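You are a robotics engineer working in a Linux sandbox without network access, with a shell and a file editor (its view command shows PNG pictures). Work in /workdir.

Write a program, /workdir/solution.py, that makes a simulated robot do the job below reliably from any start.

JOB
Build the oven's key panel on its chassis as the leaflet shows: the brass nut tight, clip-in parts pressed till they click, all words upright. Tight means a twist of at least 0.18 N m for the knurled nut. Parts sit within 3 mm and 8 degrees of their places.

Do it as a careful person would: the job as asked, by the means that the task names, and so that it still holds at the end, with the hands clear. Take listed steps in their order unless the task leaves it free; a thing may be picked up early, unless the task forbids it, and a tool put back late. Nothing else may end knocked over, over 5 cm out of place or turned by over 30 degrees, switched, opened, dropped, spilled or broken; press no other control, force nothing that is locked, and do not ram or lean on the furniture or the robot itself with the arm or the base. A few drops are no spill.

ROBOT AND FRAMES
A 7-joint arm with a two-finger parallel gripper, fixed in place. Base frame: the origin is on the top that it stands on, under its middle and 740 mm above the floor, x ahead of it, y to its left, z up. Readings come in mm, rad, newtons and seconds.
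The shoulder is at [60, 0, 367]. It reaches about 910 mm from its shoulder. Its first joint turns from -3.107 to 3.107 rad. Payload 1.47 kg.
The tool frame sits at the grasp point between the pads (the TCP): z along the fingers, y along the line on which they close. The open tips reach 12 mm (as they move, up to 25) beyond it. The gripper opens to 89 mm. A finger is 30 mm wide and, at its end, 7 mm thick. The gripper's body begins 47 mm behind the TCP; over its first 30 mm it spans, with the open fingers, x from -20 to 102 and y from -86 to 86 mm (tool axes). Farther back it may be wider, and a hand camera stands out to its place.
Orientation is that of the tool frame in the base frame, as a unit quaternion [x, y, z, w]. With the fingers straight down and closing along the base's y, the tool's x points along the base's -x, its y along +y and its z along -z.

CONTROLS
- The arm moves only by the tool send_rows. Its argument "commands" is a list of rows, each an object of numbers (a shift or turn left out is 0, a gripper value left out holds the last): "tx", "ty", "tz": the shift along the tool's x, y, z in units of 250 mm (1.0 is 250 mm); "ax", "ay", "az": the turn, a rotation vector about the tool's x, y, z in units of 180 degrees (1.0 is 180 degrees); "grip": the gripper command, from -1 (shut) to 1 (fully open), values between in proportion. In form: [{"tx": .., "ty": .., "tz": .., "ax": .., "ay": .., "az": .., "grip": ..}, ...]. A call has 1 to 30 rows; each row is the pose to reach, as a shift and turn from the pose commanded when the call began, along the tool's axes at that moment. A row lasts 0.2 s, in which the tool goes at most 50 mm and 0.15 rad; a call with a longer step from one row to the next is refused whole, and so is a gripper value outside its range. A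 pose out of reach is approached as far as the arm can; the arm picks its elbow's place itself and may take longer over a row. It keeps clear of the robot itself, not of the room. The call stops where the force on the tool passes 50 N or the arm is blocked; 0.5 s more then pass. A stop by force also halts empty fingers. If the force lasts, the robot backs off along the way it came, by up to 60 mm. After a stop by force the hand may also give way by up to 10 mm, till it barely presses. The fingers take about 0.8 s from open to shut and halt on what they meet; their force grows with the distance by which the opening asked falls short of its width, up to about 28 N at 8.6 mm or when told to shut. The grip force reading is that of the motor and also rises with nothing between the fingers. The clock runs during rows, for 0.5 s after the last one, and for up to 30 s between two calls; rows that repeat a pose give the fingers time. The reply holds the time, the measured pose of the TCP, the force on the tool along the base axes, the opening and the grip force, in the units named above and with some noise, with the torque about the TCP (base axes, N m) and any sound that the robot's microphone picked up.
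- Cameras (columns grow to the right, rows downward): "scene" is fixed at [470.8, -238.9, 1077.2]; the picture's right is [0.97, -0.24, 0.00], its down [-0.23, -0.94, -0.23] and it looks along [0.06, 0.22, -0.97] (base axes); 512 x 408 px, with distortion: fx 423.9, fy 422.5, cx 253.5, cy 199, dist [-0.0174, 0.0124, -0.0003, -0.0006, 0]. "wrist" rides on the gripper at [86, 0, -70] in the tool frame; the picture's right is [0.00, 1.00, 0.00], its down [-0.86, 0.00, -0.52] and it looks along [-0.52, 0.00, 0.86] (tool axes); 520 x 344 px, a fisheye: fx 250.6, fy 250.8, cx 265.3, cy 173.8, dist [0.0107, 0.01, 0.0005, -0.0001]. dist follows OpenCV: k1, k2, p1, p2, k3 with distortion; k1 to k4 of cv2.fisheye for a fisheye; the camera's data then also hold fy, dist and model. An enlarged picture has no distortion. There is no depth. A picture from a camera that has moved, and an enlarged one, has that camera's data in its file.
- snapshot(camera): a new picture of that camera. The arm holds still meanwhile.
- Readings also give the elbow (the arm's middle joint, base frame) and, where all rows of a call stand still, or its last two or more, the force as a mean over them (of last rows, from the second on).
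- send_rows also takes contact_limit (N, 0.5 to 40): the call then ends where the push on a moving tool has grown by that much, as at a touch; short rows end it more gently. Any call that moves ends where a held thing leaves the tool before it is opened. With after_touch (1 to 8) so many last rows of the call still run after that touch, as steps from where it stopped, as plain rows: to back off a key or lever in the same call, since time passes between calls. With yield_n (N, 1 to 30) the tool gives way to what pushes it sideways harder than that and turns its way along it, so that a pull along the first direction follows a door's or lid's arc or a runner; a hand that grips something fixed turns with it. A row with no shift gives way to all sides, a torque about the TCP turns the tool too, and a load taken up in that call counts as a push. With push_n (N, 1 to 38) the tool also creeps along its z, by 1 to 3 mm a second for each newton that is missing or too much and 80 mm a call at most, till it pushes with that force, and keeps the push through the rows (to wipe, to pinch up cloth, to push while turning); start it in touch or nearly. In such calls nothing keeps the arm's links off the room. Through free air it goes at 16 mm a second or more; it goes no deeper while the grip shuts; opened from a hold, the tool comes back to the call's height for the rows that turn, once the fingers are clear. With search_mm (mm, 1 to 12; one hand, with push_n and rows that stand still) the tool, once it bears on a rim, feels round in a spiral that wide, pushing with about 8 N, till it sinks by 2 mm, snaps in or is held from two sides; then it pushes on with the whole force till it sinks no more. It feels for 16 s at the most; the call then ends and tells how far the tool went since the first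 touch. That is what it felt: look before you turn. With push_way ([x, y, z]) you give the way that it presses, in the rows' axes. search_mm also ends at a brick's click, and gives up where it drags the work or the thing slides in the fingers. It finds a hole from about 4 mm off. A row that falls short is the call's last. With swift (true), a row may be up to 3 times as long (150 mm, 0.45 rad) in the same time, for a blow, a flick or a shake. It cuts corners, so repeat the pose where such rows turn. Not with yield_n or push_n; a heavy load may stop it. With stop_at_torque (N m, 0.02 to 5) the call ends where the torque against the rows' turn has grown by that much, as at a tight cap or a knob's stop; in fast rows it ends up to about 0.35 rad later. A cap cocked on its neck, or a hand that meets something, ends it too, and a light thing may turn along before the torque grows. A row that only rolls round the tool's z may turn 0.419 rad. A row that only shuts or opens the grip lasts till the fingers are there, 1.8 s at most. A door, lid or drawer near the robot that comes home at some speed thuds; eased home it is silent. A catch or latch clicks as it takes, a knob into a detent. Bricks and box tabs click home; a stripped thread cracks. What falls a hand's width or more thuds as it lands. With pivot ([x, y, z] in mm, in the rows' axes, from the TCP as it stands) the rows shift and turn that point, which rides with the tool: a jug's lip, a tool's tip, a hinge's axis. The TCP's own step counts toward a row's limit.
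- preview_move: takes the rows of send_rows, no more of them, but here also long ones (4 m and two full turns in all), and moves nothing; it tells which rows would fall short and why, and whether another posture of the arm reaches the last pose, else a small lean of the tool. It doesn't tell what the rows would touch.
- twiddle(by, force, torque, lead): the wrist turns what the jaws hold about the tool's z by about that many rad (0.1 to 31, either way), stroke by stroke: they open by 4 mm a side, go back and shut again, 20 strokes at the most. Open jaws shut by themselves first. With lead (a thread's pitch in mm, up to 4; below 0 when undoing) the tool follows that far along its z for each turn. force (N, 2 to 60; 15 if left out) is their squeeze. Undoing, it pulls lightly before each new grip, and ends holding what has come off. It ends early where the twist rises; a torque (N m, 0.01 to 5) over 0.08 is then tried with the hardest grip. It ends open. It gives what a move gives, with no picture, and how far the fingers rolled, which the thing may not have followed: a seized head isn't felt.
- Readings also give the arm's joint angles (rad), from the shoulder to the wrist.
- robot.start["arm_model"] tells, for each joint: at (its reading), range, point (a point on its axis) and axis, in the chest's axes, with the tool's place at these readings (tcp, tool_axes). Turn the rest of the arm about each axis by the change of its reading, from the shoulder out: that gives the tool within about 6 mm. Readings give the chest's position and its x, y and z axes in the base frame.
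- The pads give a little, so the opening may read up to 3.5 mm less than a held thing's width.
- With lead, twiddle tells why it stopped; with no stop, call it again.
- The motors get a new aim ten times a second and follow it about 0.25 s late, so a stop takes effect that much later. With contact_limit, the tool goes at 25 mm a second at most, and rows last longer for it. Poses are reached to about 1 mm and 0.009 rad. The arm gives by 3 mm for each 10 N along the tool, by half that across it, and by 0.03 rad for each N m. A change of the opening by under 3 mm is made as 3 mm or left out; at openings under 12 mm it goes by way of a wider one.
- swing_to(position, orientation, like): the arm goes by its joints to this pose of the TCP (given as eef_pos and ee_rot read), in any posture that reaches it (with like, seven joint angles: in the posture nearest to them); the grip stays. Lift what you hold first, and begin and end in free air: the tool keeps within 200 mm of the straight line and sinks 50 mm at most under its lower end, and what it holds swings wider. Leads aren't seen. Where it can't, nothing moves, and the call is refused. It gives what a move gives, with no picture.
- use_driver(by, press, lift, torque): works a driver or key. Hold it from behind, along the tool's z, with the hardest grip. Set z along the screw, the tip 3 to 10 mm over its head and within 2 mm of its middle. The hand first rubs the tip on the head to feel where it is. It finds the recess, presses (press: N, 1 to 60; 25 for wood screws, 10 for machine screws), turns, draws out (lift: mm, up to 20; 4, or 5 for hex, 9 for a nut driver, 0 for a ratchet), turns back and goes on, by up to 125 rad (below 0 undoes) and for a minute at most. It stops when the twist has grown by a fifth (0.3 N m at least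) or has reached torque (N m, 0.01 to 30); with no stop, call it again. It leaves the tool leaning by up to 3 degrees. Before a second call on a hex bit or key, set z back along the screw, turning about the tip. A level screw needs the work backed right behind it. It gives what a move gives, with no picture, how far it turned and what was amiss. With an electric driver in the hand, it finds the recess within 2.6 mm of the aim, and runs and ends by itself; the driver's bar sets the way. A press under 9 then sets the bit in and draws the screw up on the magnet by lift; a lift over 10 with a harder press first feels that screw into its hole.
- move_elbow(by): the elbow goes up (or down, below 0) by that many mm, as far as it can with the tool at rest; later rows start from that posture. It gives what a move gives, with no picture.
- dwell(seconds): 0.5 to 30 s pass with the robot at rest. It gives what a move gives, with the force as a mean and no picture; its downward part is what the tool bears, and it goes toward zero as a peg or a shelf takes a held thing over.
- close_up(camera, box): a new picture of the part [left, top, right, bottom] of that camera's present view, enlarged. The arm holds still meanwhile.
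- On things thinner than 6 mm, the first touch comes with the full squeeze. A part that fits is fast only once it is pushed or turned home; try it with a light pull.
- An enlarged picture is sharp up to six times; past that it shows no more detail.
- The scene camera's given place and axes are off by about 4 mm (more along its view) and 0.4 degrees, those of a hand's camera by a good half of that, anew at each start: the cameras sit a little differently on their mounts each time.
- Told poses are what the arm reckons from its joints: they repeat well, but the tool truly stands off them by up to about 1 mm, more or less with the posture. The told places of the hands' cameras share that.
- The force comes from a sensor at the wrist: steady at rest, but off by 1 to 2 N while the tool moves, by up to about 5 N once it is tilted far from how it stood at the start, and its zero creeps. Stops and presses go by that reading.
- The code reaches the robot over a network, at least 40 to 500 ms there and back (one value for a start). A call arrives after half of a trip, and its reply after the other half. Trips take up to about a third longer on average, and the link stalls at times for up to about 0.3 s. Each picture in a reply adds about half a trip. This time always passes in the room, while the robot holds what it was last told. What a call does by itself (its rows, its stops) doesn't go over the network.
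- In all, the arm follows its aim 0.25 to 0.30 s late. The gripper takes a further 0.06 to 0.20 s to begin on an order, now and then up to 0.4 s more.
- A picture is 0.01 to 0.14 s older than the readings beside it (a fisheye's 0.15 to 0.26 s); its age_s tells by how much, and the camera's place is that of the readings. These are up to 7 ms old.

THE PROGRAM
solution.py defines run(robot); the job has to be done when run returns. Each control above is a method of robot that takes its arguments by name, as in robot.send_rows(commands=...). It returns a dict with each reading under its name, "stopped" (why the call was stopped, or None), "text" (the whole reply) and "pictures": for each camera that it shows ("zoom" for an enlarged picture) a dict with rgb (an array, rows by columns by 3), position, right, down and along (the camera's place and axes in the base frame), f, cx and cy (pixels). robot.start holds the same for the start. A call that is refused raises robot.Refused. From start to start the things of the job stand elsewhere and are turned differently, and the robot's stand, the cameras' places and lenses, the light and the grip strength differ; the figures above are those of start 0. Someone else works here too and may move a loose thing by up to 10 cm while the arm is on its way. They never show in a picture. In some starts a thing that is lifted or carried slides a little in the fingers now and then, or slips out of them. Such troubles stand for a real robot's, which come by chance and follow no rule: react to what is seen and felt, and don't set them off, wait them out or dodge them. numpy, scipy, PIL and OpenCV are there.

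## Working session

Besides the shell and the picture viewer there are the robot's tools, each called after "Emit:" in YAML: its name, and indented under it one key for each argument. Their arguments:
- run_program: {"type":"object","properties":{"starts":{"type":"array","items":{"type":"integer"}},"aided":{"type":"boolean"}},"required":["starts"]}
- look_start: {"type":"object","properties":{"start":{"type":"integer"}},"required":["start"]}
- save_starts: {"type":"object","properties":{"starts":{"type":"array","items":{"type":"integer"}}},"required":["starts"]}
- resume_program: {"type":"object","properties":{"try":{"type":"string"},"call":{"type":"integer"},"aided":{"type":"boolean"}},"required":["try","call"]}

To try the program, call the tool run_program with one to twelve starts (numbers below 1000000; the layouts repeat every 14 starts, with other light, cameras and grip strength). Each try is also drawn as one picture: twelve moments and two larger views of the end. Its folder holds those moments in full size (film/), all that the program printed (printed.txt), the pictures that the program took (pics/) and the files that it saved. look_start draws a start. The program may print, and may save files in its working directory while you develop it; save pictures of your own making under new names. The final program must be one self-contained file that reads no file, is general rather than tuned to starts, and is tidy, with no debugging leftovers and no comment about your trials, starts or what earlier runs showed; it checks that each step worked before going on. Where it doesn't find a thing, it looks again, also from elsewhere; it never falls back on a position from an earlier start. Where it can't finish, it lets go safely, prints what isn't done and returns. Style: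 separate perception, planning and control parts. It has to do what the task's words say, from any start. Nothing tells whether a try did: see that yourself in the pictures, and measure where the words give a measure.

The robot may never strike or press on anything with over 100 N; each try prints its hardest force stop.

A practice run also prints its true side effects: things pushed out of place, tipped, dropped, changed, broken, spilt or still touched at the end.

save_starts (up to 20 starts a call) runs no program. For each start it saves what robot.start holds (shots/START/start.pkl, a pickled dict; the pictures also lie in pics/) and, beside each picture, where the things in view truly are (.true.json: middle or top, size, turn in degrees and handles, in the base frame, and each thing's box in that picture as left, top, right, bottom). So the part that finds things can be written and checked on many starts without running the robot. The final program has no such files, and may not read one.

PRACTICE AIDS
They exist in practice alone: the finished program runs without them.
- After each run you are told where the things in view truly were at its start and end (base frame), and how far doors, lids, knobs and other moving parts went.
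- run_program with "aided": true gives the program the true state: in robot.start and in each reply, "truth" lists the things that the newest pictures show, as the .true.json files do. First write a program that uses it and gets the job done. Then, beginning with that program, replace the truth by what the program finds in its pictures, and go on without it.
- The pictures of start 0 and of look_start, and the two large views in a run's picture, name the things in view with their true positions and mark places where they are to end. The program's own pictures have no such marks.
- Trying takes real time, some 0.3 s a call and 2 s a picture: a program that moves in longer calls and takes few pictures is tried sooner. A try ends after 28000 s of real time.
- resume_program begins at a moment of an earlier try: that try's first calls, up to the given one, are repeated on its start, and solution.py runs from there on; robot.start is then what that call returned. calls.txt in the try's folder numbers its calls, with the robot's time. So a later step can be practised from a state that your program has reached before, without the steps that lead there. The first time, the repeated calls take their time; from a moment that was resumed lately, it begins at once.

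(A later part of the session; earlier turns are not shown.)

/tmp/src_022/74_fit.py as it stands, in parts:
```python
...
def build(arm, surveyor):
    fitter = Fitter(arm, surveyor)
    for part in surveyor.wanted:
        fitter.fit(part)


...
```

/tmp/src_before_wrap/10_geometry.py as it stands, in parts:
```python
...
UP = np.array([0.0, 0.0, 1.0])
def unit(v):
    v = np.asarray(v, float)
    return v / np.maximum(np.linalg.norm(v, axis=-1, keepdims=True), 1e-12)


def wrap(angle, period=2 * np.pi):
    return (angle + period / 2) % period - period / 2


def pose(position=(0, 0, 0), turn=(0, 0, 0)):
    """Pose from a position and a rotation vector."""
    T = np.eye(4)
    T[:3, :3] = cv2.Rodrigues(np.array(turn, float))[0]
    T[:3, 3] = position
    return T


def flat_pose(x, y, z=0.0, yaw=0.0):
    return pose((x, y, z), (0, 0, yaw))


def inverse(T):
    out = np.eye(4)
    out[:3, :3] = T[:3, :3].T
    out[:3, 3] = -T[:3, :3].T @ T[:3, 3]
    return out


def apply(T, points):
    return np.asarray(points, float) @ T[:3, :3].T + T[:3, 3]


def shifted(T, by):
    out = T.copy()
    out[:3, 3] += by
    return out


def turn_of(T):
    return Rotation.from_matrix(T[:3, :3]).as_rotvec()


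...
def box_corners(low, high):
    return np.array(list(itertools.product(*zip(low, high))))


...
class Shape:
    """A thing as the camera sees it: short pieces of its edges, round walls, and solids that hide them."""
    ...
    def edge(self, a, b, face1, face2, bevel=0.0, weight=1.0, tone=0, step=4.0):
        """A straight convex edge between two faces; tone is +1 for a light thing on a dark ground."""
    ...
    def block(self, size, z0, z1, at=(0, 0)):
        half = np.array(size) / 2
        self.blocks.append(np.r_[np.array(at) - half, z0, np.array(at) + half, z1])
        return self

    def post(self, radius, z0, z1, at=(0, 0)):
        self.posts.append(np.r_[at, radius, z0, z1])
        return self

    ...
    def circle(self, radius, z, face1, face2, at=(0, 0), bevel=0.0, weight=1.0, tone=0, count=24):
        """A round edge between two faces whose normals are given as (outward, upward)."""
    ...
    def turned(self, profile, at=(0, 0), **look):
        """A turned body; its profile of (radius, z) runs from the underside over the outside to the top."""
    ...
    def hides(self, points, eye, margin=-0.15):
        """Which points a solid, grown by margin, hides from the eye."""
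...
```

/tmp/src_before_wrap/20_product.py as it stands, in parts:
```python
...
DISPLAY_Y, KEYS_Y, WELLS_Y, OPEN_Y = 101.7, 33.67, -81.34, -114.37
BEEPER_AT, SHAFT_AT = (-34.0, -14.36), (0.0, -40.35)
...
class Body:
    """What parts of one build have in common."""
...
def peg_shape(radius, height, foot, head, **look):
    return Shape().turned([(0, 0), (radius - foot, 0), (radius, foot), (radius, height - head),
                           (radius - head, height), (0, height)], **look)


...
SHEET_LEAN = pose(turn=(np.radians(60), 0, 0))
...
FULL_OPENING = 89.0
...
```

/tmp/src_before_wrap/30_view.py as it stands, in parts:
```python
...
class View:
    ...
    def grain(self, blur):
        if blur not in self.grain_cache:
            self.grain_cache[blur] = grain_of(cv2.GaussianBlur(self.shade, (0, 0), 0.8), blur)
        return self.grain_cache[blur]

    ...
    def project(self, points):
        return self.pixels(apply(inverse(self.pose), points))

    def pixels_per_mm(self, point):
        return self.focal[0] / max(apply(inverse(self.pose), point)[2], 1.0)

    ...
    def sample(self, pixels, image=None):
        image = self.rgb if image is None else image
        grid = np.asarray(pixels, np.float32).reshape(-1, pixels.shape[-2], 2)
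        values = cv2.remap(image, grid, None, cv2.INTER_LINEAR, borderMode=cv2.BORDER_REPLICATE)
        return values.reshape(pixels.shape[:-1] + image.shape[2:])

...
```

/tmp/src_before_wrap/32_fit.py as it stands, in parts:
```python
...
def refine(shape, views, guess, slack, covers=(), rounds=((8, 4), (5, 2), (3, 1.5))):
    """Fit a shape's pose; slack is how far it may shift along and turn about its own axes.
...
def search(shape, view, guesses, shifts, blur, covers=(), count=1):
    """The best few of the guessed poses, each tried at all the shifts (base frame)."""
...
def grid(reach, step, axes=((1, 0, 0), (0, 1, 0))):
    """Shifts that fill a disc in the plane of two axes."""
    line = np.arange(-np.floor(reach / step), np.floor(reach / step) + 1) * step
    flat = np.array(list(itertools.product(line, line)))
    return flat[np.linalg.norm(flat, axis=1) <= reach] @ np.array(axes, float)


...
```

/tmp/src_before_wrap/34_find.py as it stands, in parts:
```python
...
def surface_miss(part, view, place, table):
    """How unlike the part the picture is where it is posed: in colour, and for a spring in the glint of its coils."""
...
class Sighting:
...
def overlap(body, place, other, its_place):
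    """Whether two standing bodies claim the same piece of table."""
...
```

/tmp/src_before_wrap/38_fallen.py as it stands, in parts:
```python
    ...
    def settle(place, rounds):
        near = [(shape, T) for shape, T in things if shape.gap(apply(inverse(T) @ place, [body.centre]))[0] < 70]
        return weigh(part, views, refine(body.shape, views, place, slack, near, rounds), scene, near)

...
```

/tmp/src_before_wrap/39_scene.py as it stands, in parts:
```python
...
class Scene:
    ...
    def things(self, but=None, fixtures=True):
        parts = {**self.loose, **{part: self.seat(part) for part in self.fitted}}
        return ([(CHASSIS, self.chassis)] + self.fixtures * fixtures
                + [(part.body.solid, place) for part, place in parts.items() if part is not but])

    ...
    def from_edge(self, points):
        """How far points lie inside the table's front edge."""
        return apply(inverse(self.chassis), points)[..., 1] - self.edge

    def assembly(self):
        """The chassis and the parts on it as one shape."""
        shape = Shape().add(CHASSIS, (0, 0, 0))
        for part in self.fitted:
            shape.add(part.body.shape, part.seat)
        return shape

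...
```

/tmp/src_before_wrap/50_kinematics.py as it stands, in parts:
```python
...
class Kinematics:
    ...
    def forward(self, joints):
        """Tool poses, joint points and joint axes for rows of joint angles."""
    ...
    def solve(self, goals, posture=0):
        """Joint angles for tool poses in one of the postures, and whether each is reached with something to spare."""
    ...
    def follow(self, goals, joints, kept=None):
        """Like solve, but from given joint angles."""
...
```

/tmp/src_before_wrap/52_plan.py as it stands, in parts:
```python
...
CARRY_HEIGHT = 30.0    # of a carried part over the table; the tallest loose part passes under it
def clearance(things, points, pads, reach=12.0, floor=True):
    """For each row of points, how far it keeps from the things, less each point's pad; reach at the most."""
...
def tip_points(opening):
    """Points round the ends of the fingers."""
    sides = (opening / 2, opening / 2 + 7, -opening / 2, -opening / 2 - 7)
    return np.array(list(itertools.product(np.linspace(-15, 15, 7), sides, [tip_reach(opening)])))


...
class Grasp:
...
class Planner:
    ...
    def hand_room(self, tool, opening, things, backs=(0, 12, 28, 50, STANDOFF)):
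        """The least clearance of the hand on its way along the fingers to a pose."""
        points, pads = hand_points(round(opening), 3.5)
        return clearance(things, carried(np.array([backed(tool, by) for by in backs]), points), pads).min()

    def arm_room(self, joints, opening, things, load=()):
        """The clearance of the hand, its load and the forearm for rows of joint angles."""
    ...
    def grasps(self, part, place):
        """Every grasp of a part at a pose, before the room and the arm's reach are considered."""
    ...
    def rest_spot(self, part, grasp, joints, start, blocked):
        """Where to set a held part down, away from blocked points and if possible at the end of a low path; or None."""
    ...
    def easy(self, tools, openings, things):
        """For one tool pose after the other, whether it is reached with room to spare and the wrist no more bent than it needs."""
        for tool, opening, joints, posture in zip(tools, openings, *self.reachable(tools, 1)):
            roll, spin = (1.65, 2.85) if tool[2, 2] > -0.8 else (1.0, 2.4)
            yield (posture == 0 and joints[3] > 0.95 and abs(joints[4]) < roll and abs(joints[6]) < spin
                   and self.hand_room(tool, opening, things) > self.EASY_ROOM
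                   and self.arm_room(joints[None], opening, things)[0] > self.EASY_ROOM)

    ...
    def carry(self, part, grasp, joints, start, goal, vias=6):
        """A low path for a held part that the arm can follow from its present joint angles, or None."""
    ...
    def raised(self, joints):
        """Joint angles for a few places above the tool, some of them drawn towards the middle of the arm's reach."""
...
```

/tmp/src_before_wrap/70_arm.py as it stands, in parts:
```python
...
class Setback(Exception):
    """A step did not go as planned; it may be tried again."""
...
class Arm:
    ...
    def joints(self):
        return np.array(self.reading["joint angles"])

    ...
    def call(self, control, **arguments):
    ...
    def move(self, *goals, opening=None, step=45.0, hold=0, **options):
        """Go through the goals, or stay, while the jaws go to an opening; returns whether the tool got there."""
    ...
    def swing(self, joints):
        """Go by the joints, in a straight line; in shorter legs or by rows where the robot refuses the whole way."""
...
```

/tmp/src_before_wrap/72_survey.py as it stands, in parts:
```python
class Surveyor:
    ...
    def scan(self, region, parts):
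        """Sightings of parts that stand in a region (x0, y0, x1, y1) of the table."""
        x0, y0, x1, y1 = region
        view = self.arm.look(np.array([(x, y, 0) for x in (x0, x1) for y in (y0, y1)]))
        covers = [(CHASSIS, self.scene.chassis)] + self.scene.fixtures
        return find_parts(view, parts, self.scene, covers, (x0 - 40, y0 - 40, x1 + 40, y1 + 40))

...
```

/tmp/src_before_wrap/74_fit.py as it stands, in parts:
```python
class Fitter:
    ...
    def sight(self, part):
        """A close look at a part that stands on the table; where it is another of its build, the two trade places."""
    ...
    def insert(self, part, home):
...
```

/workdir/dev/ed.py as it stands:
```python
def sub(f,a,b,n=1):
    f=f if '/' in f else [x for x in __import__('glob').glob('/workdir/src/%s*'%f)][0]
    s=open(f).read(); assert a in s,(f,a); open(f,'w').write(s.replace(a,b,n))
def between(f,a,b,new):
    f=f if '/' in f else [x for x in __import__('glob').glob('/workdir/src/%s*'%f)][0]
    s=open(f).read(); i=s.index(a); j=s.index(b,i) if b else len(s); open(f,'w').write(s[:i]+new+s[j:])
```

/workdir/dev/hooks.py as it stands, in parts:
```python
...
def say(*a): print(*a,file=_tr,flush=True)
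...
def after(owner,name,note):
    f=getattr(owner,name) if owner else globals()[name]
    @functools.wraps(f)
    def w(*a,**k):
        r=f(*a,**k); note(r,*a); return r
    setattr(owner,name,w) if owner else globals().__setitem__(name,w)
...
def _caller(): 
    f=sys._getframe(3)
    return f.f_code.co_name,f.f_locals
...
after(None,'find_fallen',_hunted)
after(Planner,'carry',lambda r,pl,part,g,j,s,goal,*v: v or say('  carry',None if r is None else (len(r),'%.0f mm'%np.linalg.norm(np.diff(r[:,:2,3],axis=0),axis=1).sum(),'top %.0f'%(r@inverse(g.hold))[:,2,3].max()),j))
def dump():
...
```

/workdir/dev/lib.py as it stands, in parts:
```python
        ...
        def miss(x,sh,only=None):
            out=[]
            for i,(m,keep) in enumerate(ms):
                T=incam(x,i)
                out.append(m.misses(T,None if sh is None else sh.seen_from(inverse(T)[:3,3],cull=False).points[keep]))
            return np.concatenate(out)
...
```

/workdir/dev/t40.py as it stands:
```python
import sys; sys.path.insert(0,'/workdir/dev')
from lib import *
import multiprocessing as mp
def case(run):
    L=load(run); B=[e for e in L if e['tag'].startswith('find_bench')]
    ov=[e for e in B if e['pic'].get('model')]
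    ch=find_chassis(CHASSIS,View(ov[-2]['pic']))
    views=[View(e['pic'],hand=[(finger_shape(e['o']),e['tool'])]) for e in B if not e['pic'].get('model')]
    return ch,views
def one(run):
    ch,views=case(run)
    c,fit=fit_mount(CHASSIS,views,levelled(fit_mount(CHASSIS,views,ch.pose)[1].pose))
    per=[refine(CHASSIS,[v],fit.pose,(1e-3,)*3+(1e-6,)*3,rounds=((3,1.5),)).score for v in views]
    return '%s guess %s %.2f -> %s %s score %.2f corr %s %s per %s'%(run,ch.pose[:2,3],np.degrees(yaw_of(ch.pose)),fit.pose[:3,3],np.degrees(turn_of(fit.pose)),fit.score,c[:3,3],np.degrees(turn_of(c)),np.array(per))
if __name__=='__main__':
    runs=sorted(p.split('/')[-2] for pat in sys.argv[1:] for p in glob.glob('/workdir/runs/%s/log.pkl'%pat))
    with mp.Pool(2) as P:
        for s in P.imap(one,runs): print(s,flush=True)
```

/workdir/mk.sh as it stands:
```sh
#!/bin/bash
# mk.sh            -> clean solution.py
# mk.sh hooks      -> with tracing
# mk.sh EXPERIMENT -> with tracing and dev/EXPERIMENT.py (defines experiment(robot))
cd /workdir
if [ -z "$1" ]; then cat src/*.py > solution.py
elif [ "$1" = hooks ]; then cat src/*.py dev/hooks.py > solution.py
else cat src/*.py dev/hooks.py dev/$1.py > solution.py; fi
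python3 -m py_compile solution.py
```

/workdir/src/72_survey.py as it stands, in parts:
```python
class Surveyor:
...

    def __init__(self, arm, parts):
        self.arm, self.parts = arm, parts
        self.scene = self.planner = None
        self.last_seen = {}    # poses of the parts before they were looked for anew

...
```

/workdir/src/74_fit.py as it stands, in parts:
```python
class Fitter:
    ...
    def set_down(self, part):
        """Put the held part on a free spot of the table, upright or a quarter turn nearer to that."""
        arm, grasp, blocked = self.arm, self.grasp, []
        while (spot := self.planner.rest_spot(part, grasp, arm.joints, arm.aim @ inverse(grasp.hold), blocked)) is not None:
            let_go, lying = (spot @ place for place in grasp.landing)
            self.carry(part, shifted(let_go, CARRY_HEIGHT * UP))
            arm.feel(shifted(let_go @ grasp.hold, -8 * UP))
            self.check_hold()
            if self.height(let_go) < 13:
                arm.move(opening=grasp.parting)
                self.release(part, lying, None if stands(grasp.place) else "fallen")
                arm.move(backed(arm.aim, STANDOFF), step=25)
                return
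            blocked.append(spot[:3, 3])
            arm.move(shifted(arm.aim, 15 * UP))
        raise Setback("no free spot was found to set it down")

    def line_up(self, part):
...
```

```bash
cd /workdir; cat > /tmp/wrap.txt <<'E'
@10:62
sine = np.linalg.norm(axis)
return pose(turn=unit(axis if sine > 1e-9 else (1, 0, 0)) * np.arctan2(sine, np.dot(a, b)))
@10:171
round_posts = [(x - r, y - r, z0, x + r, y + r, z1) for x, y, r, z0, z1 in self.posts]
return np.reshape(self.blocks + round_posts, (-1, 2, 3))
@10:180
outside += [np.c_[np.hypot(*(points[:, :2] - (x, y)).T) - radius,
                  np.maximum(z0 - points[:, 2], points[:, 2] - z1)]
@10:182
gaps = [np.linalg.norm(np.maximum(out, 0), axis=1) + np.minimum(out.max(1), 0) for out in outside]
return np.min(gaps, axis=0)
@10:214
passes = np.linalg.norm(offset + ray[:, :2] * nearest[:, None], axis=1)
hidden |= (first < last) & (passes < radius + margin)
@20:144
(radius - chamfer, height), (bore + 1, height), (bore, height - 1),
(bore, 1), (bore + 1, 0)])
@20:197
shape.turned([(0, 0.4), (3.05, 0.4), (3.05, 9.7), (1.85, 10.9), (0, 10.9)], (side * 12.5, OPEN_Y),
             tone=1, count=12)
@20:198+1
shape.turned([(7.22, 0.6), (9.45, 0.6), (10.35, 1.5), (10.35, 4), (9.45, 4.9), (8.12, 4.9), (7.22, 4),
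              (7.22, 1.8), (8, 0.6)], BEEPER_AT, tone=1)
@20:222
ROBOT_STAND = (Shape().block((400, 346), 68, 102, (-59, 43)).block((320, 230), 0, 70, (-50, 10))
               .post(72, 100, 440, (60, 0)))
@20:240
knob = Body((36, 36, 21), peg_shape(18.1, 21.3, 0.8, 0.1).circle(14.4, 0, (0, -1), (-1, 0)),
            19, 6.3, 8, round=True, hollow=9.5)
@32:75
points, moves = np.float32(apply(camera @ guess, edges.points)), np.float32(shifts @ camera[:3, :3].T)
pixels = view.pixels(points + moves[:, None])
@32:77
along = np.maximum(grain[..., 0] * (x * x - y * y) + grain[..., 1] * 2 * x * y, 0)
return along @ edges.weight / edges.weight.sum()
@34:39
guesses = [flat_pose(x, y, 0, turn) @ SHEET_LEAN for turn in turns]
rough = search(shape, view, guesses, grid(reach, 6), 2.5, covers, 6)
@34:96
glint = np.percentile(np.abs(view.sample(view.project(apply(place, inside)), detail)), 30)
miss += 0.3 * (0.7 - min(glint / 0.12, 1))
@34:109
clear = contrast / np.hypot(contrast, 2.0)
return [clear * cv2.matchTemplate(np.ascontiguousarray(image), mark, cv2.TM_CCOEFF_NORMED).max()
@34:174
wanted = 2 + len(rows) * step ** 2 // 500
for guess in search(body.shape, view, guesses, spots - middle, step, covers, wanted):
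@34:198
clashes = (overlap(new.part.body, new.pose, old.part.body, old.pose) for old in chosen.values())
if new.part not in chosen and not any(clashes):
@36:4
"""A closer sight of what stands upright near the guessed pose, which is one of a few parts of the same build."""
@36:19
"""Whether a held body has moved in the fingers between two views of the hand camera; place is its first pose."""
@36:34+1
likeness = np.array([np.corrcoef(steps[0][rows, columns],
                                 steps[1][np.clip(rows + by, 0, len(ys) - 1), columns])[0, 1] for by in shifts])
@38:25
"""Directions in a body's frame, and for each its edges as seen from there: points, spans, normals, shares."""
@38:31
beside = edges.points + 1.5 * edges.out - 100 * toward
rim = edges.outline & ~body.solid.hides(beside, body.centre + 1e4 * toward)
@38:41
yaws = np.arange(0, 2 * np.pi, spin)
return np.array([(pose(turn=(0, 0, yaw)) @ tilt)[:3, :3] for tilt in tilts for yaw in yaws])
@38:45
"""How like the body a view is, for each of its turns and about nearby centres: (scores, each centre's column)."""
@38:52
blurred = cv2.GaussianBlur(np.dstack([view.shade, strange]), (0, 0), 0.2 * step * view.pixels_per_mm(middle))
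flat, shown = view.flat(plane, line, line, blurred)
@38:54
layers = [np.maximum(grain @ np.float32([np.cos(twice), np.sin(twice)]), 0)
          for twice in np.arange(bins) * 2 * np.pi / bins]
@38:61
aside = 1.3 * step * outs
places = np.c_[index(points, normals), index(points + aside, bins), index(points - aside, bins)]
@38:64
row_starts = np.arange(len(turns) + 1) * weights.shape[1]
templates = sparse.csr_matrix((np.float32(weights.ravel()), places.ravel(), row_starts))
@38:74
heights = (body.size[0] * np.hypot(turns[:, 2, 0], turns[:, 2, 1]) + body.size[2] * np.abs(turns[:, 2, 2])) / 2
@38:99
"""A sighting from a fit to several views: edges, colour and print count for it, a clash with things against it."""
@38:102
gaps = clearance(scene.things(part), inner[:, None], 0.0, floor=False)
clash = np.mean(gaps < -0.8) + np.mean(inner[:, 2] < -0.8)
@38:103
quality = fit.score * min(1.0, fit.seen / 0.7)
quality -= np.median([surface_miss(part, view, place, scene.table) for view in views])
@38:141+1
rolled = sighting.pose @ body.rolled((quarter * np.pi / 2, 0, 0)) @ body.rolled((0, 0, half * np.pi))
found.append(settle(rolled, ((6, 3), (4, 2), (3, 1.5))))
@50:12
POSTURES = [((0, 0.4, 0, 2.0, 0, 0.8, 0), 2),
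            ((0, 0.4, 0, 2.9, 2.5, 0.1, 0), 4), ((0, 0.4, 0, 2.9, -2.5, 0.1, 0), 4),
@50:59
damped = slopes @ slopes.transpose(0, 2, 1) + 100 * np.eye(free.sum())
step = np.linalg.solve(damped, slopes @ miss[..., None])[..., 0]
@50:69
"""Joint angles along a path of tool poses, the elbow up where it can be; None where the arm can't follow."""
@52:53
landing: tuple = (np.eye(4), np.eye(4))    # on a spot of the table: its pose as it is let go, and then at rest
@52:95
(0,) if body.round else (0, 1), (0, 15, 25, 35, 45, 55, -12, -20),
(0, -4, 4, -8, 8, -12, 12, -16, 16), heights):
@52:111
twists = (0,) if body.round else (0, 15, -15, 30, -30)
for lean, twist in itertools.product(np.radians((0, 7, -7)), np.radians(twists)):
@52:113
bites = abs(lean) * (span + 10) < body.size[2] - 7
bites = bites and (span * abs(np.sin(twist)) + 30 < max(body.size[:2]) or not twist)
@52:115
leaning = hold @ pose((0, 0, tip), (lean, 0, 0)) @ pose((0, 0, -tip))
leaning = shifted(leaning, abs(lean) * (span / 2 + 10) * UP)
@52:147
depths = contact[:, 1].min() + 4.5 * 1.12 ** np.arange(15)
tips = np.array(list(itertools.product(np.arange(-18, 19, 2.0), depths)))
@52:150
ends = box_corners((-15, -width / 2 - 9, 0), (15, width / 2 + 9, 0))[::2]
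corners = np.insert(tips, 1, 0, axis=1)[:, None] + ends
@52:159
yield Grasp(place, hold, (width, width + 1), min(width + 2 * gap, FULL_OPENING), False,
            costs[index] + gap_cost, ways[index])
@52:184
"""Joint angles at the standoffs of tool poses, and the first of so many postures that goes on to each, or -1."""
@52:188
within_radius = 330 if kept == 4 else 760 if posture else np.inf
left = (postures < 0) & (np.linalg.norm(ends[:, 1, :2, 3], axis=1) < within_radius)
@52:192
smooth = np.abs(joints[::2] - joints[1::2]).max(1) < 1.0
postures[left] = np.where(within[::2] & within[1::2] & smooth, posture, -1)
@52:205
turns = np.arange(0, np.pi, np.pi / 12) if body.round else (0,)
for turn, axis, side in itertools.product(turns, range(3), (1, -1)):
@52:221
"""The best grasp of a loose part; biases are (tool pose, cost) pairs for grasps turned like that pose."""
@52:230+1
batch = grasps[first:first + 150]
tips = np.array([apply(grasp.tool, tip_points(round(grasp.opening))) for grasp in batch])
batch = list(itertools.compress(batch, clearance(things, tips, 0.0, 2.0) > spare))
@52:237
beaten = best and grasp.cost >= best.cost
if posture < 0 or beaten or self.hand_room(grasp.tool, grasp.opening, things, (0,)) < spare:
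@52:239
room = min(self.hand_room(grasp.tool, grasp.opening, things),
           self.arm_room(joints[None], grasp.opening, things)[0])
@52:241
letting_go = grasp.landing[0] @ grasp.hold
lands = grasp.direct or self.hand_room(letting_go, grasp.parting, [], (0,)) > self.EASY_ROOM
@52:255
costs = np.linalg.norm(spots - near, axis=1) / 100 + 2 * across
costs += np.maximum(awkward, 0) / 20 - np.minimum(room, 35) / 12
@52:261
free = (room > 10) & (scene.from_edge(spots) > 60)
for spot in spots[free][np.argsort(costs[free])]:
@52:264
afters = [frame @ after.tool for after in following]
if any(self.easy(afters, [after.opening for after in following], things)):
@52:276
goal = shifted(spot @ grasp.landing[0], CARRY_HEIGHT * UP)
if self.carry(part, grasp, joints, start, goal, vias=1) is not None:
@52:282
"""For one tool pose after the other, whether it is reached with room to spare and without a twisted wrist."""
@52:290
"""Points to go by, the best first: ways that are short and pass little over things or near the table's edge."""
@52:291+1
vias = list(itertools.product(np.arange(-300, 301, 25.0), np.arange(-175, 151, 25.0), [0]))
vias = np.r_[apply(self.scene.chassis, vias), [(start + goal) / 2]] * (1, 1, 0)
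@52:296
columns = points[:, None] + UP * [[6], [85]]
gaps = clearance(self.scene.things(part), columns, part.body.size[1] / 2, floor=False)
@52:305
"""Tool poses that take a held part by a via, just over what is on the way, turning it before or at the via."""
@52:311
angle = (last - first) * (abs(turn) + np.linalg.norm(tilt))
count = int(np.ceil(max(np.linalg.norm(b - a) / 24, angle / 0.135)))
@52:320
gaps = clearance(self.scene.things(part, fixtures=False), tried, 0.0, floor=False)
clear = gaps.reshape(len(places), -1) > 7.5
@52:322
needed[0] = max(needed[0], start[2, 3] - places[0][2, 3])
needed[-1] = max(needed[-1], goal[2, 3] - places[-1][2, 3])
@52:323
return np.array([shifted(place, lift * UP) for place, lift in zip(places, needed)] + [goal]) @ grasp.hold
@52:352
ways = [first + between + last
        for between in ([], middle) for first in self.raised(start) for last in self.raised(goal)]
@52:356
path = np.concatenate([np.linspace(a, b, int(np.abs(b - a).max() / 0.06) + 2)
                       for a, b in zip(ends, ends[1:])])
@70:70
values = np.r_[change[:3, 3] / 250, turn_of(change) / np.pi]
row = dict(zip(("tx", "ty", "tz", "ax", "ay", "az"), values.tolist()))
@70:106
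tools = self.kinematics.forward(np.linspace(start, start + gone * (joints - start), 6))[0]
if not self.move(*tools[1:], step=25):
@70:147
reply = self.call("close_up", camera="wrist", box=[int(value) for value in np.round(box)])
picture = reply["pictures"]["zoom"]
@72:34
cramped = self.planner and self.planner.arm_room(joints, self.arm.opening, self.scene.things())[0] < 8
if not within[0] or cramped:
@72:87
"""Look the whole table over for the parts that are not fitted; again from the sides while one is in doubt."""
@72:91
for camera_x, pitch, x0, x1 in self.STRIPS:
@72:93
sightings += self.scan((x0, y - 270, x1, y + 30), wanted)
sightings += self.scan((x0, y - 10, x1, y + 290), wanted)
@72:106
known = [Sighting(other, place, 0.6, True)
         for other, place in self.scene.loose.items() if other.body is part.body]
@72:121
off_centre = np.linalg.norm((centre - point)[:2]) > (55 if sighting.quality > 0.7 else 25)
if reach > 25 and sighting.quality > 0.25 and off_centre:
@74:137
biases.append((planned.tool, -4.0))
grasp = self.sight(part) and self.planner.grasp(part, arm.joints, biases, self.spare)
@74:167
"""Take the held part to a pose: low, so that it would not fall far, or by a swing where no such way is."""
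@74:187
while True:
    spot = self.planner.rest_spot(part, grasp, arm.joints, arm.aim @ inverse(grasp.hold), blocked)
    if spot is None:
        raise Setback("no free spot was found to set it down")
@74:209
fit = refine(scene.assembly(), [view], scene.chassis, (0.7, 0.7, 0.1, 0.001, 0.001, 0.001),
             [(part.body.solid, held)])
E
python3 - <<'E'
import glob,re,collections
R=collections.defaultdict(list)
for blk in open('/tmp/wrap.txt').read().split('\n@'):
    head,*body=blk.lstrip('@').rstrip('\n').split('\n'); m=re.fullmatch(r'(\d+):(\d+)(?:\+(\d))?',head); R[m[1]].append((int(m[2]),int(m[3] or 0),body))
for f,items in R.items():
    p=glob.glob('/workdir/src/%s*'%f)[0]; L=open(p).read().split('\n')
    for n,extra,body in sorted(items,reverse=True):
        assert len(L[n-1])>120,(f,n); ind=re.match(' *',L[n-1])[0]; L[n-1:n+extra]=[ind+b for b in body]
    open(p,'w').write('\n'.join(L))
exec(open('dev/ed.py').read())
sub('74','''            arm.move(shifted(arm.aim, 15 * UP))
        raise Setback("no free spot was found to set it down")
''','''            arm.move(shifted(arm.aim, 15 * UP))
''')
sub('72','''    def __init__(self, arm, parts):''','''    # The table is looked over in strips: the camera's x, the hand's pitch in degrees, and the strip's first and last x.
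    STRIPS = ((330, 0, 60, 340), (420, 15, 270, 550), (640, 15, 480, 760), (800, 20, 690, 970))

    def __init__(self, arm, parts):''')
sub('74','or by a swing where no such way is.','or failing that by a swing.')
sub('52','and the first of so many postures that goes on to each, or -1.','and the first posture (or -1) that goes on to each pose.')
sub('/workdir/dev/hooks.py',"lambda r,pl,part,g,j,s,goal,*v: v or say(","lambda r,pl,part,g,j,s,goal: _caller()[0]=='rest_spot' or say(")
E
grep -nE '^.{121,}$' src/*.py; ./mk.sh; diff -r /tmp/src_before_wrap src | grep -c '^[<>]'; grep -n "def _caller" -A3 dev/hooks.py
```

```text
238
50:def _caller(): 
51-    f=sys._getframe(3)
52-    return f.f_code.co_name,f.f_locals
53-after(None,'sight_standing',lambda r,kin,view,guess,*a: say('  sight',kin[0].name,'' if r.part is kin[0] else 'IS '+r.part.name,'q %.2f'%r.quality,r.legible,r.pose[:2,3]-guess[:2,3],'%.1f'%np.degrees(wrap(yaw_of(r.pose)-yaw_of(guess))),'at',r.pose[:3,3]))
```

```bash
cd /workdir && export OMP_NUM_THREADS=1 && cat mk.sh && wc -l src/*.py && (time python3 dev/t40.py '024*') 2>&1 | tail -30
```

```text
#!/bin/bash
# mk.sh            -> clean solution.py
# mk.sh hooks      -> with tracing
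# mk.sh EXPERIMENT -> with tracing and dev/EXPERIMENT.py (defines experiment(robot))
cd /workdir
if [ -z "$1" ]; then cat src/*.py > solution.py
elif [ "$1" = hooks ]; then cat src/*.py dev/hooks.py > solution.py
else cat src/*.py dev/hooks.py dev/$1.py > solution.py; fi
python3 -m py_compile solution.py
    15 src/00_head.py
   261 src/10_geometry.py
   295 src/20_product.py
   102 src/30_view.py
   119 src/32_fit.py
   205 src/34_find.py
    36 src/36_track.py
   157 src/38_fallen.py
    53 src/39_scene.py
    81 src/50_kinematics.py
   389 src/52_plan.py
   151 src/70_arm.py
   160 src/72_survey.py
   357 src/74_fit.py
  2381 total
024_start69 guess [552.19  64.99] 0.09 -> [550.27  63.75  24.  ] [ 0.06 -0.01 -0.02] score 0.81 corr [ 1.78 -0.41  0.91] [-0.16 -0.2  -0.09] per [0.81 0.77 0.89 0.78 0.8 ]
024_start70 guess [553.55  12.58] 0.11 -> [549.85  13.33  24.  ] [0.01 0.01 0.05] score 0.82 corr [-0.78  1.02  5.76] [-0.07 -0.11  0.01] per [0.81 0.8  0.88 0.8  0.82]
024_start71 guess [450.41 115.74] -0.61 -> [450.2  113.55  24.  ] [-0.03 -0.04 -0.01] score 0.80 corr [ 1.27 -0.27  0.38] [ 0.23 -0.01 -0.44] per [0.76 0.78 0.88 0.79 0.8 ]
024_start72 guess [504.55  63.39] -0.00 -> [500.02  63.44  24.  ] [-0.   -0.03 -0.01] score 0.80 corr [-0.57  1.93  0.52] [-0.17  0.   -0.12] per [0.76 0.76 0.87 0.79 0.8 ]
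024_start73 guess [452.02 113.17] -0.24 -> [449.84 113.34  24.  ] [0.09 0.06 0.04] score 0.82 corr [ 2.07  1.08 -2.56] [ 0.01 -0.3  -0.12] per [0.83 0.81 0.88 0.78 0.79]
024_start74 guess [503.29  13.75] -0.03 -> [500.24  13.18  24.  ] [ 0.06 -0.04 -0.1 ] score 0.81 corr [-0.34  2.22  0.03] [ 0.02 -0.01 -0.01] per [0.82 0.79 0.88 0.79 0.78]
024_start75 guess [454.18  15.04] 0.15 -> [448.63  13.48  24.  ] [0.03 0.16 0.02] score 0.82 corr [1.17 4.42 2.25] [ 0.06 -0.05  0.21] per [0.79 0.82 0.86 0.81 0.83]
024_start76 guess [502.82 112.55] 0.02 -> [500.36 112.8   24.  ] [ 0.05 -0.02 -0.15] score 0.81 corr [ 0.29  1.44 -0.62] [-0.09 -0.26  0.17] per [0.79 0.79 0.88 0.8  0.81]
024_start77 guess [503.1   66.25] 0.04 -> [500.73  63.66  24.  ] [ 0.08 -0.06  0.04] score 0.81 corr [-1.02  0.35  2.24] [-0.08  0.27 -0.04] per [0.83 0.79 0.87 0.78 0.78]
024_start78 guess [550.01  63.06] 0.36 -> [550.08  63.61  24.  ] [0.02 0.01 0.08] score 0.78 corr [-0.59  0.58 -3.57] [-0.01 -0.1   0.18] per [0.75 0.73 0.88 0.77 0.77]
024_start79 guess [551.42 115.37] 0.07 -> [549.94 113.27  24.  ] [-0.07  0.03  0.09] score 0.82 corr [ 0.32 -0.64  0.91] [-0.13  0.22  0.06] per [0.81 0.83 0.87 0.8  0.8 ]
024_start81 guess [ 453.94 -183.99] 0.43 -> [ 450.33 -187.2    24.  ] [ 0.02 -0.02  0.02] score 0.79 corr [ 0.03 -0.94  0.3 ] [-0.25  0.11  0.24] per [0.8  0.86 0.76 0.74]

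real	0m27.640s
user	0m52.715s
sys	0m1.315s
```

```bash
cd /workdir && export OMP_NUM_THREADS=1 && (time python3 dev/t44.py 'range(0,12)') 2>&1 | tail -30; echo; head -14 v/t44b.txt
```

```text
0 56 STOP key [770.  26.] up [-0.  1.  0.] 18s | I c6.8 p-20 0.7s spot 12.9s p62 second NO PATH 4.0s | D c1.4 p-0 0.2s 14 rows 202mm top 50 q2 -0.0 q4 0.0 0.1s
1 57 blue cap [503. -49.] up [-0. -1.  0.] 4s | I c11.5 p-5 3.0s spot 0.3s p62 21 rows 59mm top 37 q2 -0.0 q4 1.4 0.1s | D c0.7 p-0 0.1s 29 rows 262mm top 51 q2 -0.0 q4 -0.0 0.1s
2 58 STOP key [635. -50.] up [ 0. -1.  0.] 1s | I c6.1 p-20 0.7s spot 0.3s p62 18 rows 49mm top 38 q2 -0.0 q4 1.0 0.1s | D c1.3 p0 0.2s 11 rows 183mm top 50 q2 -0.0 q4 0.0 0.1s
3 59 STOP key [690.  29.] up [-1. -0.  0.] 1s | I c4.8 p-25 0.8s spot 0.3s p62 23 rows 62mm top 46 q2 0.0 q4 -1.3 0.1s | D c0.7 p0 0.2s 14 rows 235mm top 50 q2 -0.0 q4 0.0 0.1s
4 60 START key [701.   6.] up [-1. -0. -0.] 2s | I c5.6 p-10 1.3s spot 0.4s p62 25 rows 73mm top 46 q2 0.0 q4 1.7 0.1s | D c0.9 p0 0.2s 14 rows 196mm top 40 q2 -0.0 q4 0.0 0.1s
5 61 black cap [621.  -2.] up [-0.  0. -1.] 3s | I c30.5 p-20 0.7s spot 0.8s p62 14 rows 42mm top 49 q2 0.0 q4 -1.2 0.1s | I c5.8 p-20 0.7s spot 0.2s p62 14 rows 48mm top 40 q2 0.0 q4 -1.2 0.1s | D c1.8 p0 0.1s 15 rows 138mm top 60 q2 0.0 q4 0.0 0.1s
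6 62 blue cap [591. 144.] up [-0. -1.  0.] 3s | I c19.5 p30 2.2s spot 0.3s p-26 22 rows 60mm top 37 q2 -0.0 q4 0.5 0.1s | D c0.5 p-0 0.1s 12 rows 151mm top 51 q2 -0.0 q4 -0.0 0.1s
7 63 timer knob [713. 126.] up [1. 0. 0.] 3s | I c5.4 p-20 2.1s spot 0.3s p62 15 rows 89mm top 48 q2 -0.0 q4 1.2 0.1s | D c0.6 p-0 0.2s 21 rows 178mm top 61 q2 -0.0 q4 -0.0 0.1s
8 64 START key [399.  37.] up [ 0. -0. -1.] 6s | I c29.2 p-25 0.7s spot 3.7s p62 16 rows 88mm top 53 q2 -0.0 q4 1.0 0.1s | I c5.2 p-25 0.9s spot 0.3s p62 15 rows 50mm top 46 q2 -0.0 q4 0.9 0.1s | D c2.2 p0 0.1s 19 rows 145mm top 40 q2 -0.0 q4 0.0 0.1s
9 65 display cover [363.  74.] up [-0.  0. -1.] 10s | I c29.0 p-25 0.9s spot 3.2s p62 26 rows 165mm top 60 q2 -0.0 q4 0.8 0.1s | I c4.9 p-20 1.2s spot 4.1s p62 14 rows 34mm top 52 q2 -0.0 q4 0.8 0.1s | D c1.3 p0 0.1s 15 rows 230mm top 50 q2 0.0 q4 -0.0 0.1s
10 67 START key [ 312. -150.] up [-0.  0. -1.] 4s | I c29.2 p-25 0.8s spot 1.1s p62 32 rows 142mm top 53 q2 0.4 q4 0.4 0.2s | I c5.3 p-20 1.0s spot 0.3s p62 14 rows 49mm top 46 q2 -0.0 q4 0.7 0.1s | D c2.0 p0 0.1s 25 rows 162mm top 40 q2 0.0 q4 0.0 0.1s
11 68 orange cap [726. -36.] up [ 0. -1.  0.] 2s | I c12.9 p40 1.5s spot 0.2s p-26 17 rows 59mm top 37 q2 -0.0 q4 0.5 0.1s | D c1.8 p-0 0.1s 14 rows 262mm top 60 q2 0.0 q4 0.0 0.1s

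real	0m29.089s
user	0m56.027s
sys	0m0.405s

0 56 STOP key [770.  26.] up [-0.  1.  0.] 16s | I c6.8 p-20 0.6s spot 11.3s p62 second NO PATH 3.6s | D c1.4 p-0 0.1s 14 rows 202mm top 50 q2 -0.0 q4 0.0 0.1s
1 57 blue cap [503. -49.] up [-0. -1.  0.] 3s | I c11.5 p-5 2.5s spot 0.2s p62 21 rows 59mm top 37 q2 -0.0 q4 1.4 0.1s | D c0.7 p-0 0.1s 29 rows 262mm top 51 q2 -0.0 q4 -0.0 0.1s
2 58 STOP key [635. -50.] up [ 0. -1.  0.] 1s | I c6.1 p-20 0.6s spot 0.3s p62 18 rows 49mm top 38 q2 -0.0 q4 1.0 0.1s | D c1.3 p0 0.1s 11 rows 183mm top 50 q2 -0.0 q4 0.0 0.1s
3 59 STOP key [690.  29.] up [-1. -0.  0.] 1s | I c4.8 p-25 0.7s spot 0.2s p62 23 rows 62mm top 46 q2 0.0 q4 -1.3 0.1s | D c0.7 p0 0.1s 14 rows 235mm top 50 q2 -0.0 q4 0.0 0.1s
4 60 START key [701.   6.] up [-1. -0. -0.] 2s | I c5.6 p-10 1.2s spot 0.3s p62 25 rows 73mm top 46 q2 0.0 q4 1.7 0.1s | D c0.9 p0 0.1s 14 rows 196mm top 40 q2 -0.0 q4 0.0 0.1s
5 61 black cap [621.  -2.] up [-0.  0. -1.] 2s | I c30.5 p-20 0.6s spot 0.7s p62 14 rows 42mm top 49 q2 0.0 q4 -1.2 0.1s | I c5.8 p-20 0.7s spot 0.2s p62 14 rows 48mm top 40 q2 0.0 q4 -1.2 0.1s | D c1.8 p0 0.1s 15 rows 138mm top 60 q2 0.0 q4 0.0 0.1s
6 62 blue cap [591. 144.] up [-0. -1.  0.] 3s | I c19.5 p30 2.0s spot 0.2s p-26 22 rows 60mm top 37 q2 -0.0 q4 0.5 0.1s | D c0.5 p-0 0.1s 12 rows 151mm top 51 q2 -0.0 q4 -0.0 0.1s
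7 63 timer knob [713. 126.] up [1. 0. 0.] 3s | I c5.4 p-20 2.0s spot 0.3s p62 15 rows 89mm top 48 q2 -0.0 q4 1.2 0.1s | D c0.6 p-0 0.2s 21 rows 178mm top 61 q2 -0.0 q4 -0.0 0.1s
8 64 START key [399.  37.] up [ 0. -0. -1.] 5s | I c29.2 p-25 0.7s spot 3.3s p62 16 rows 88mm top 53 q2 -0.0 q4 1.0 0.1s | I c5.2 p-25 0.8s spot 0.2s p62 15 rows 50mm top 46 q2 -0.0 q4 0.9 0.1s | D c2.2 p0 0.1s 19 rows 145mm top 40 q2 -0.0 q4 0.0 0.1s
9 65 display cover [363.  74.] up [-0.  0. -1.] 9s | I c29.0 p-25 0.8s spot 2.9s p62 26 rows 165mm top 60 q2 -0.0 q4 0.8 0.1s | I c4.9 p-20 1.1s spot 3.7s p62 14 rows 34mm top 52 q2 -0.0 q4 0.8 0.1s | D c1.3 p0 0.1s 15 rows 230mm top 50 q2 0.0 q4 -0.0 0.1s
10 67 START key [ 312. -150.] up [-0.  0. -1.] 3s | I c29.2 p-25 0.7s spot 1.0s p62 32 rows 142mm top 53 q2 0.4 q4 0.4 0.2s | I c5.3 p-20 0.9s spot 0.2s p62 14 rows 49mm top 46 q2 -0.0 q4 0.7 0.1s | D c2.0 p0 0.1s 25 rows 162mm top 40 q2 0.0 q4 0.0 0.1s
11 68 orange cap [726. -36.] up [ 0. -1.  0.] 2s | I c12.9 p40 1.4s spot 0.2s p-26 17 rows 59mm top 37 q2 -0.0 q4 0.5 0.1s | D c1.8 p-0 0.1s 14 rows 262mm top 60 q2 0.0 q4 0.0 0.1s
12 56 purple cap [456.  45.] up [-1.  0. -0.] 3s | I c10.1 p-20 2.7s spot 0.2s p38 15 rows 50mm top 40 q2 -0.0 q4 1.4 0.1s | D c2.0 p0 0.1s 15 rows 124mm top 60 q2 -0.0 q4 0.0 0.1s
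13 57 OPEN key [643. 187.] up [-0.  0. -1.] 3s | I c29.4 p-25 0.7s spot 0.8s p62 15 rows 42mm top 63 q2 -0.0 q4 1.2 0.0s | I c4.5 p-25 0.8s spot 0.2s p62 15 rows 64mm top 58 q2 -0.0 q4 1.2 0.0s | D c2.2 p-0 0.1s 19 rows 271mm top 50 q2 -0.0 q4 0.0 0.1s
```

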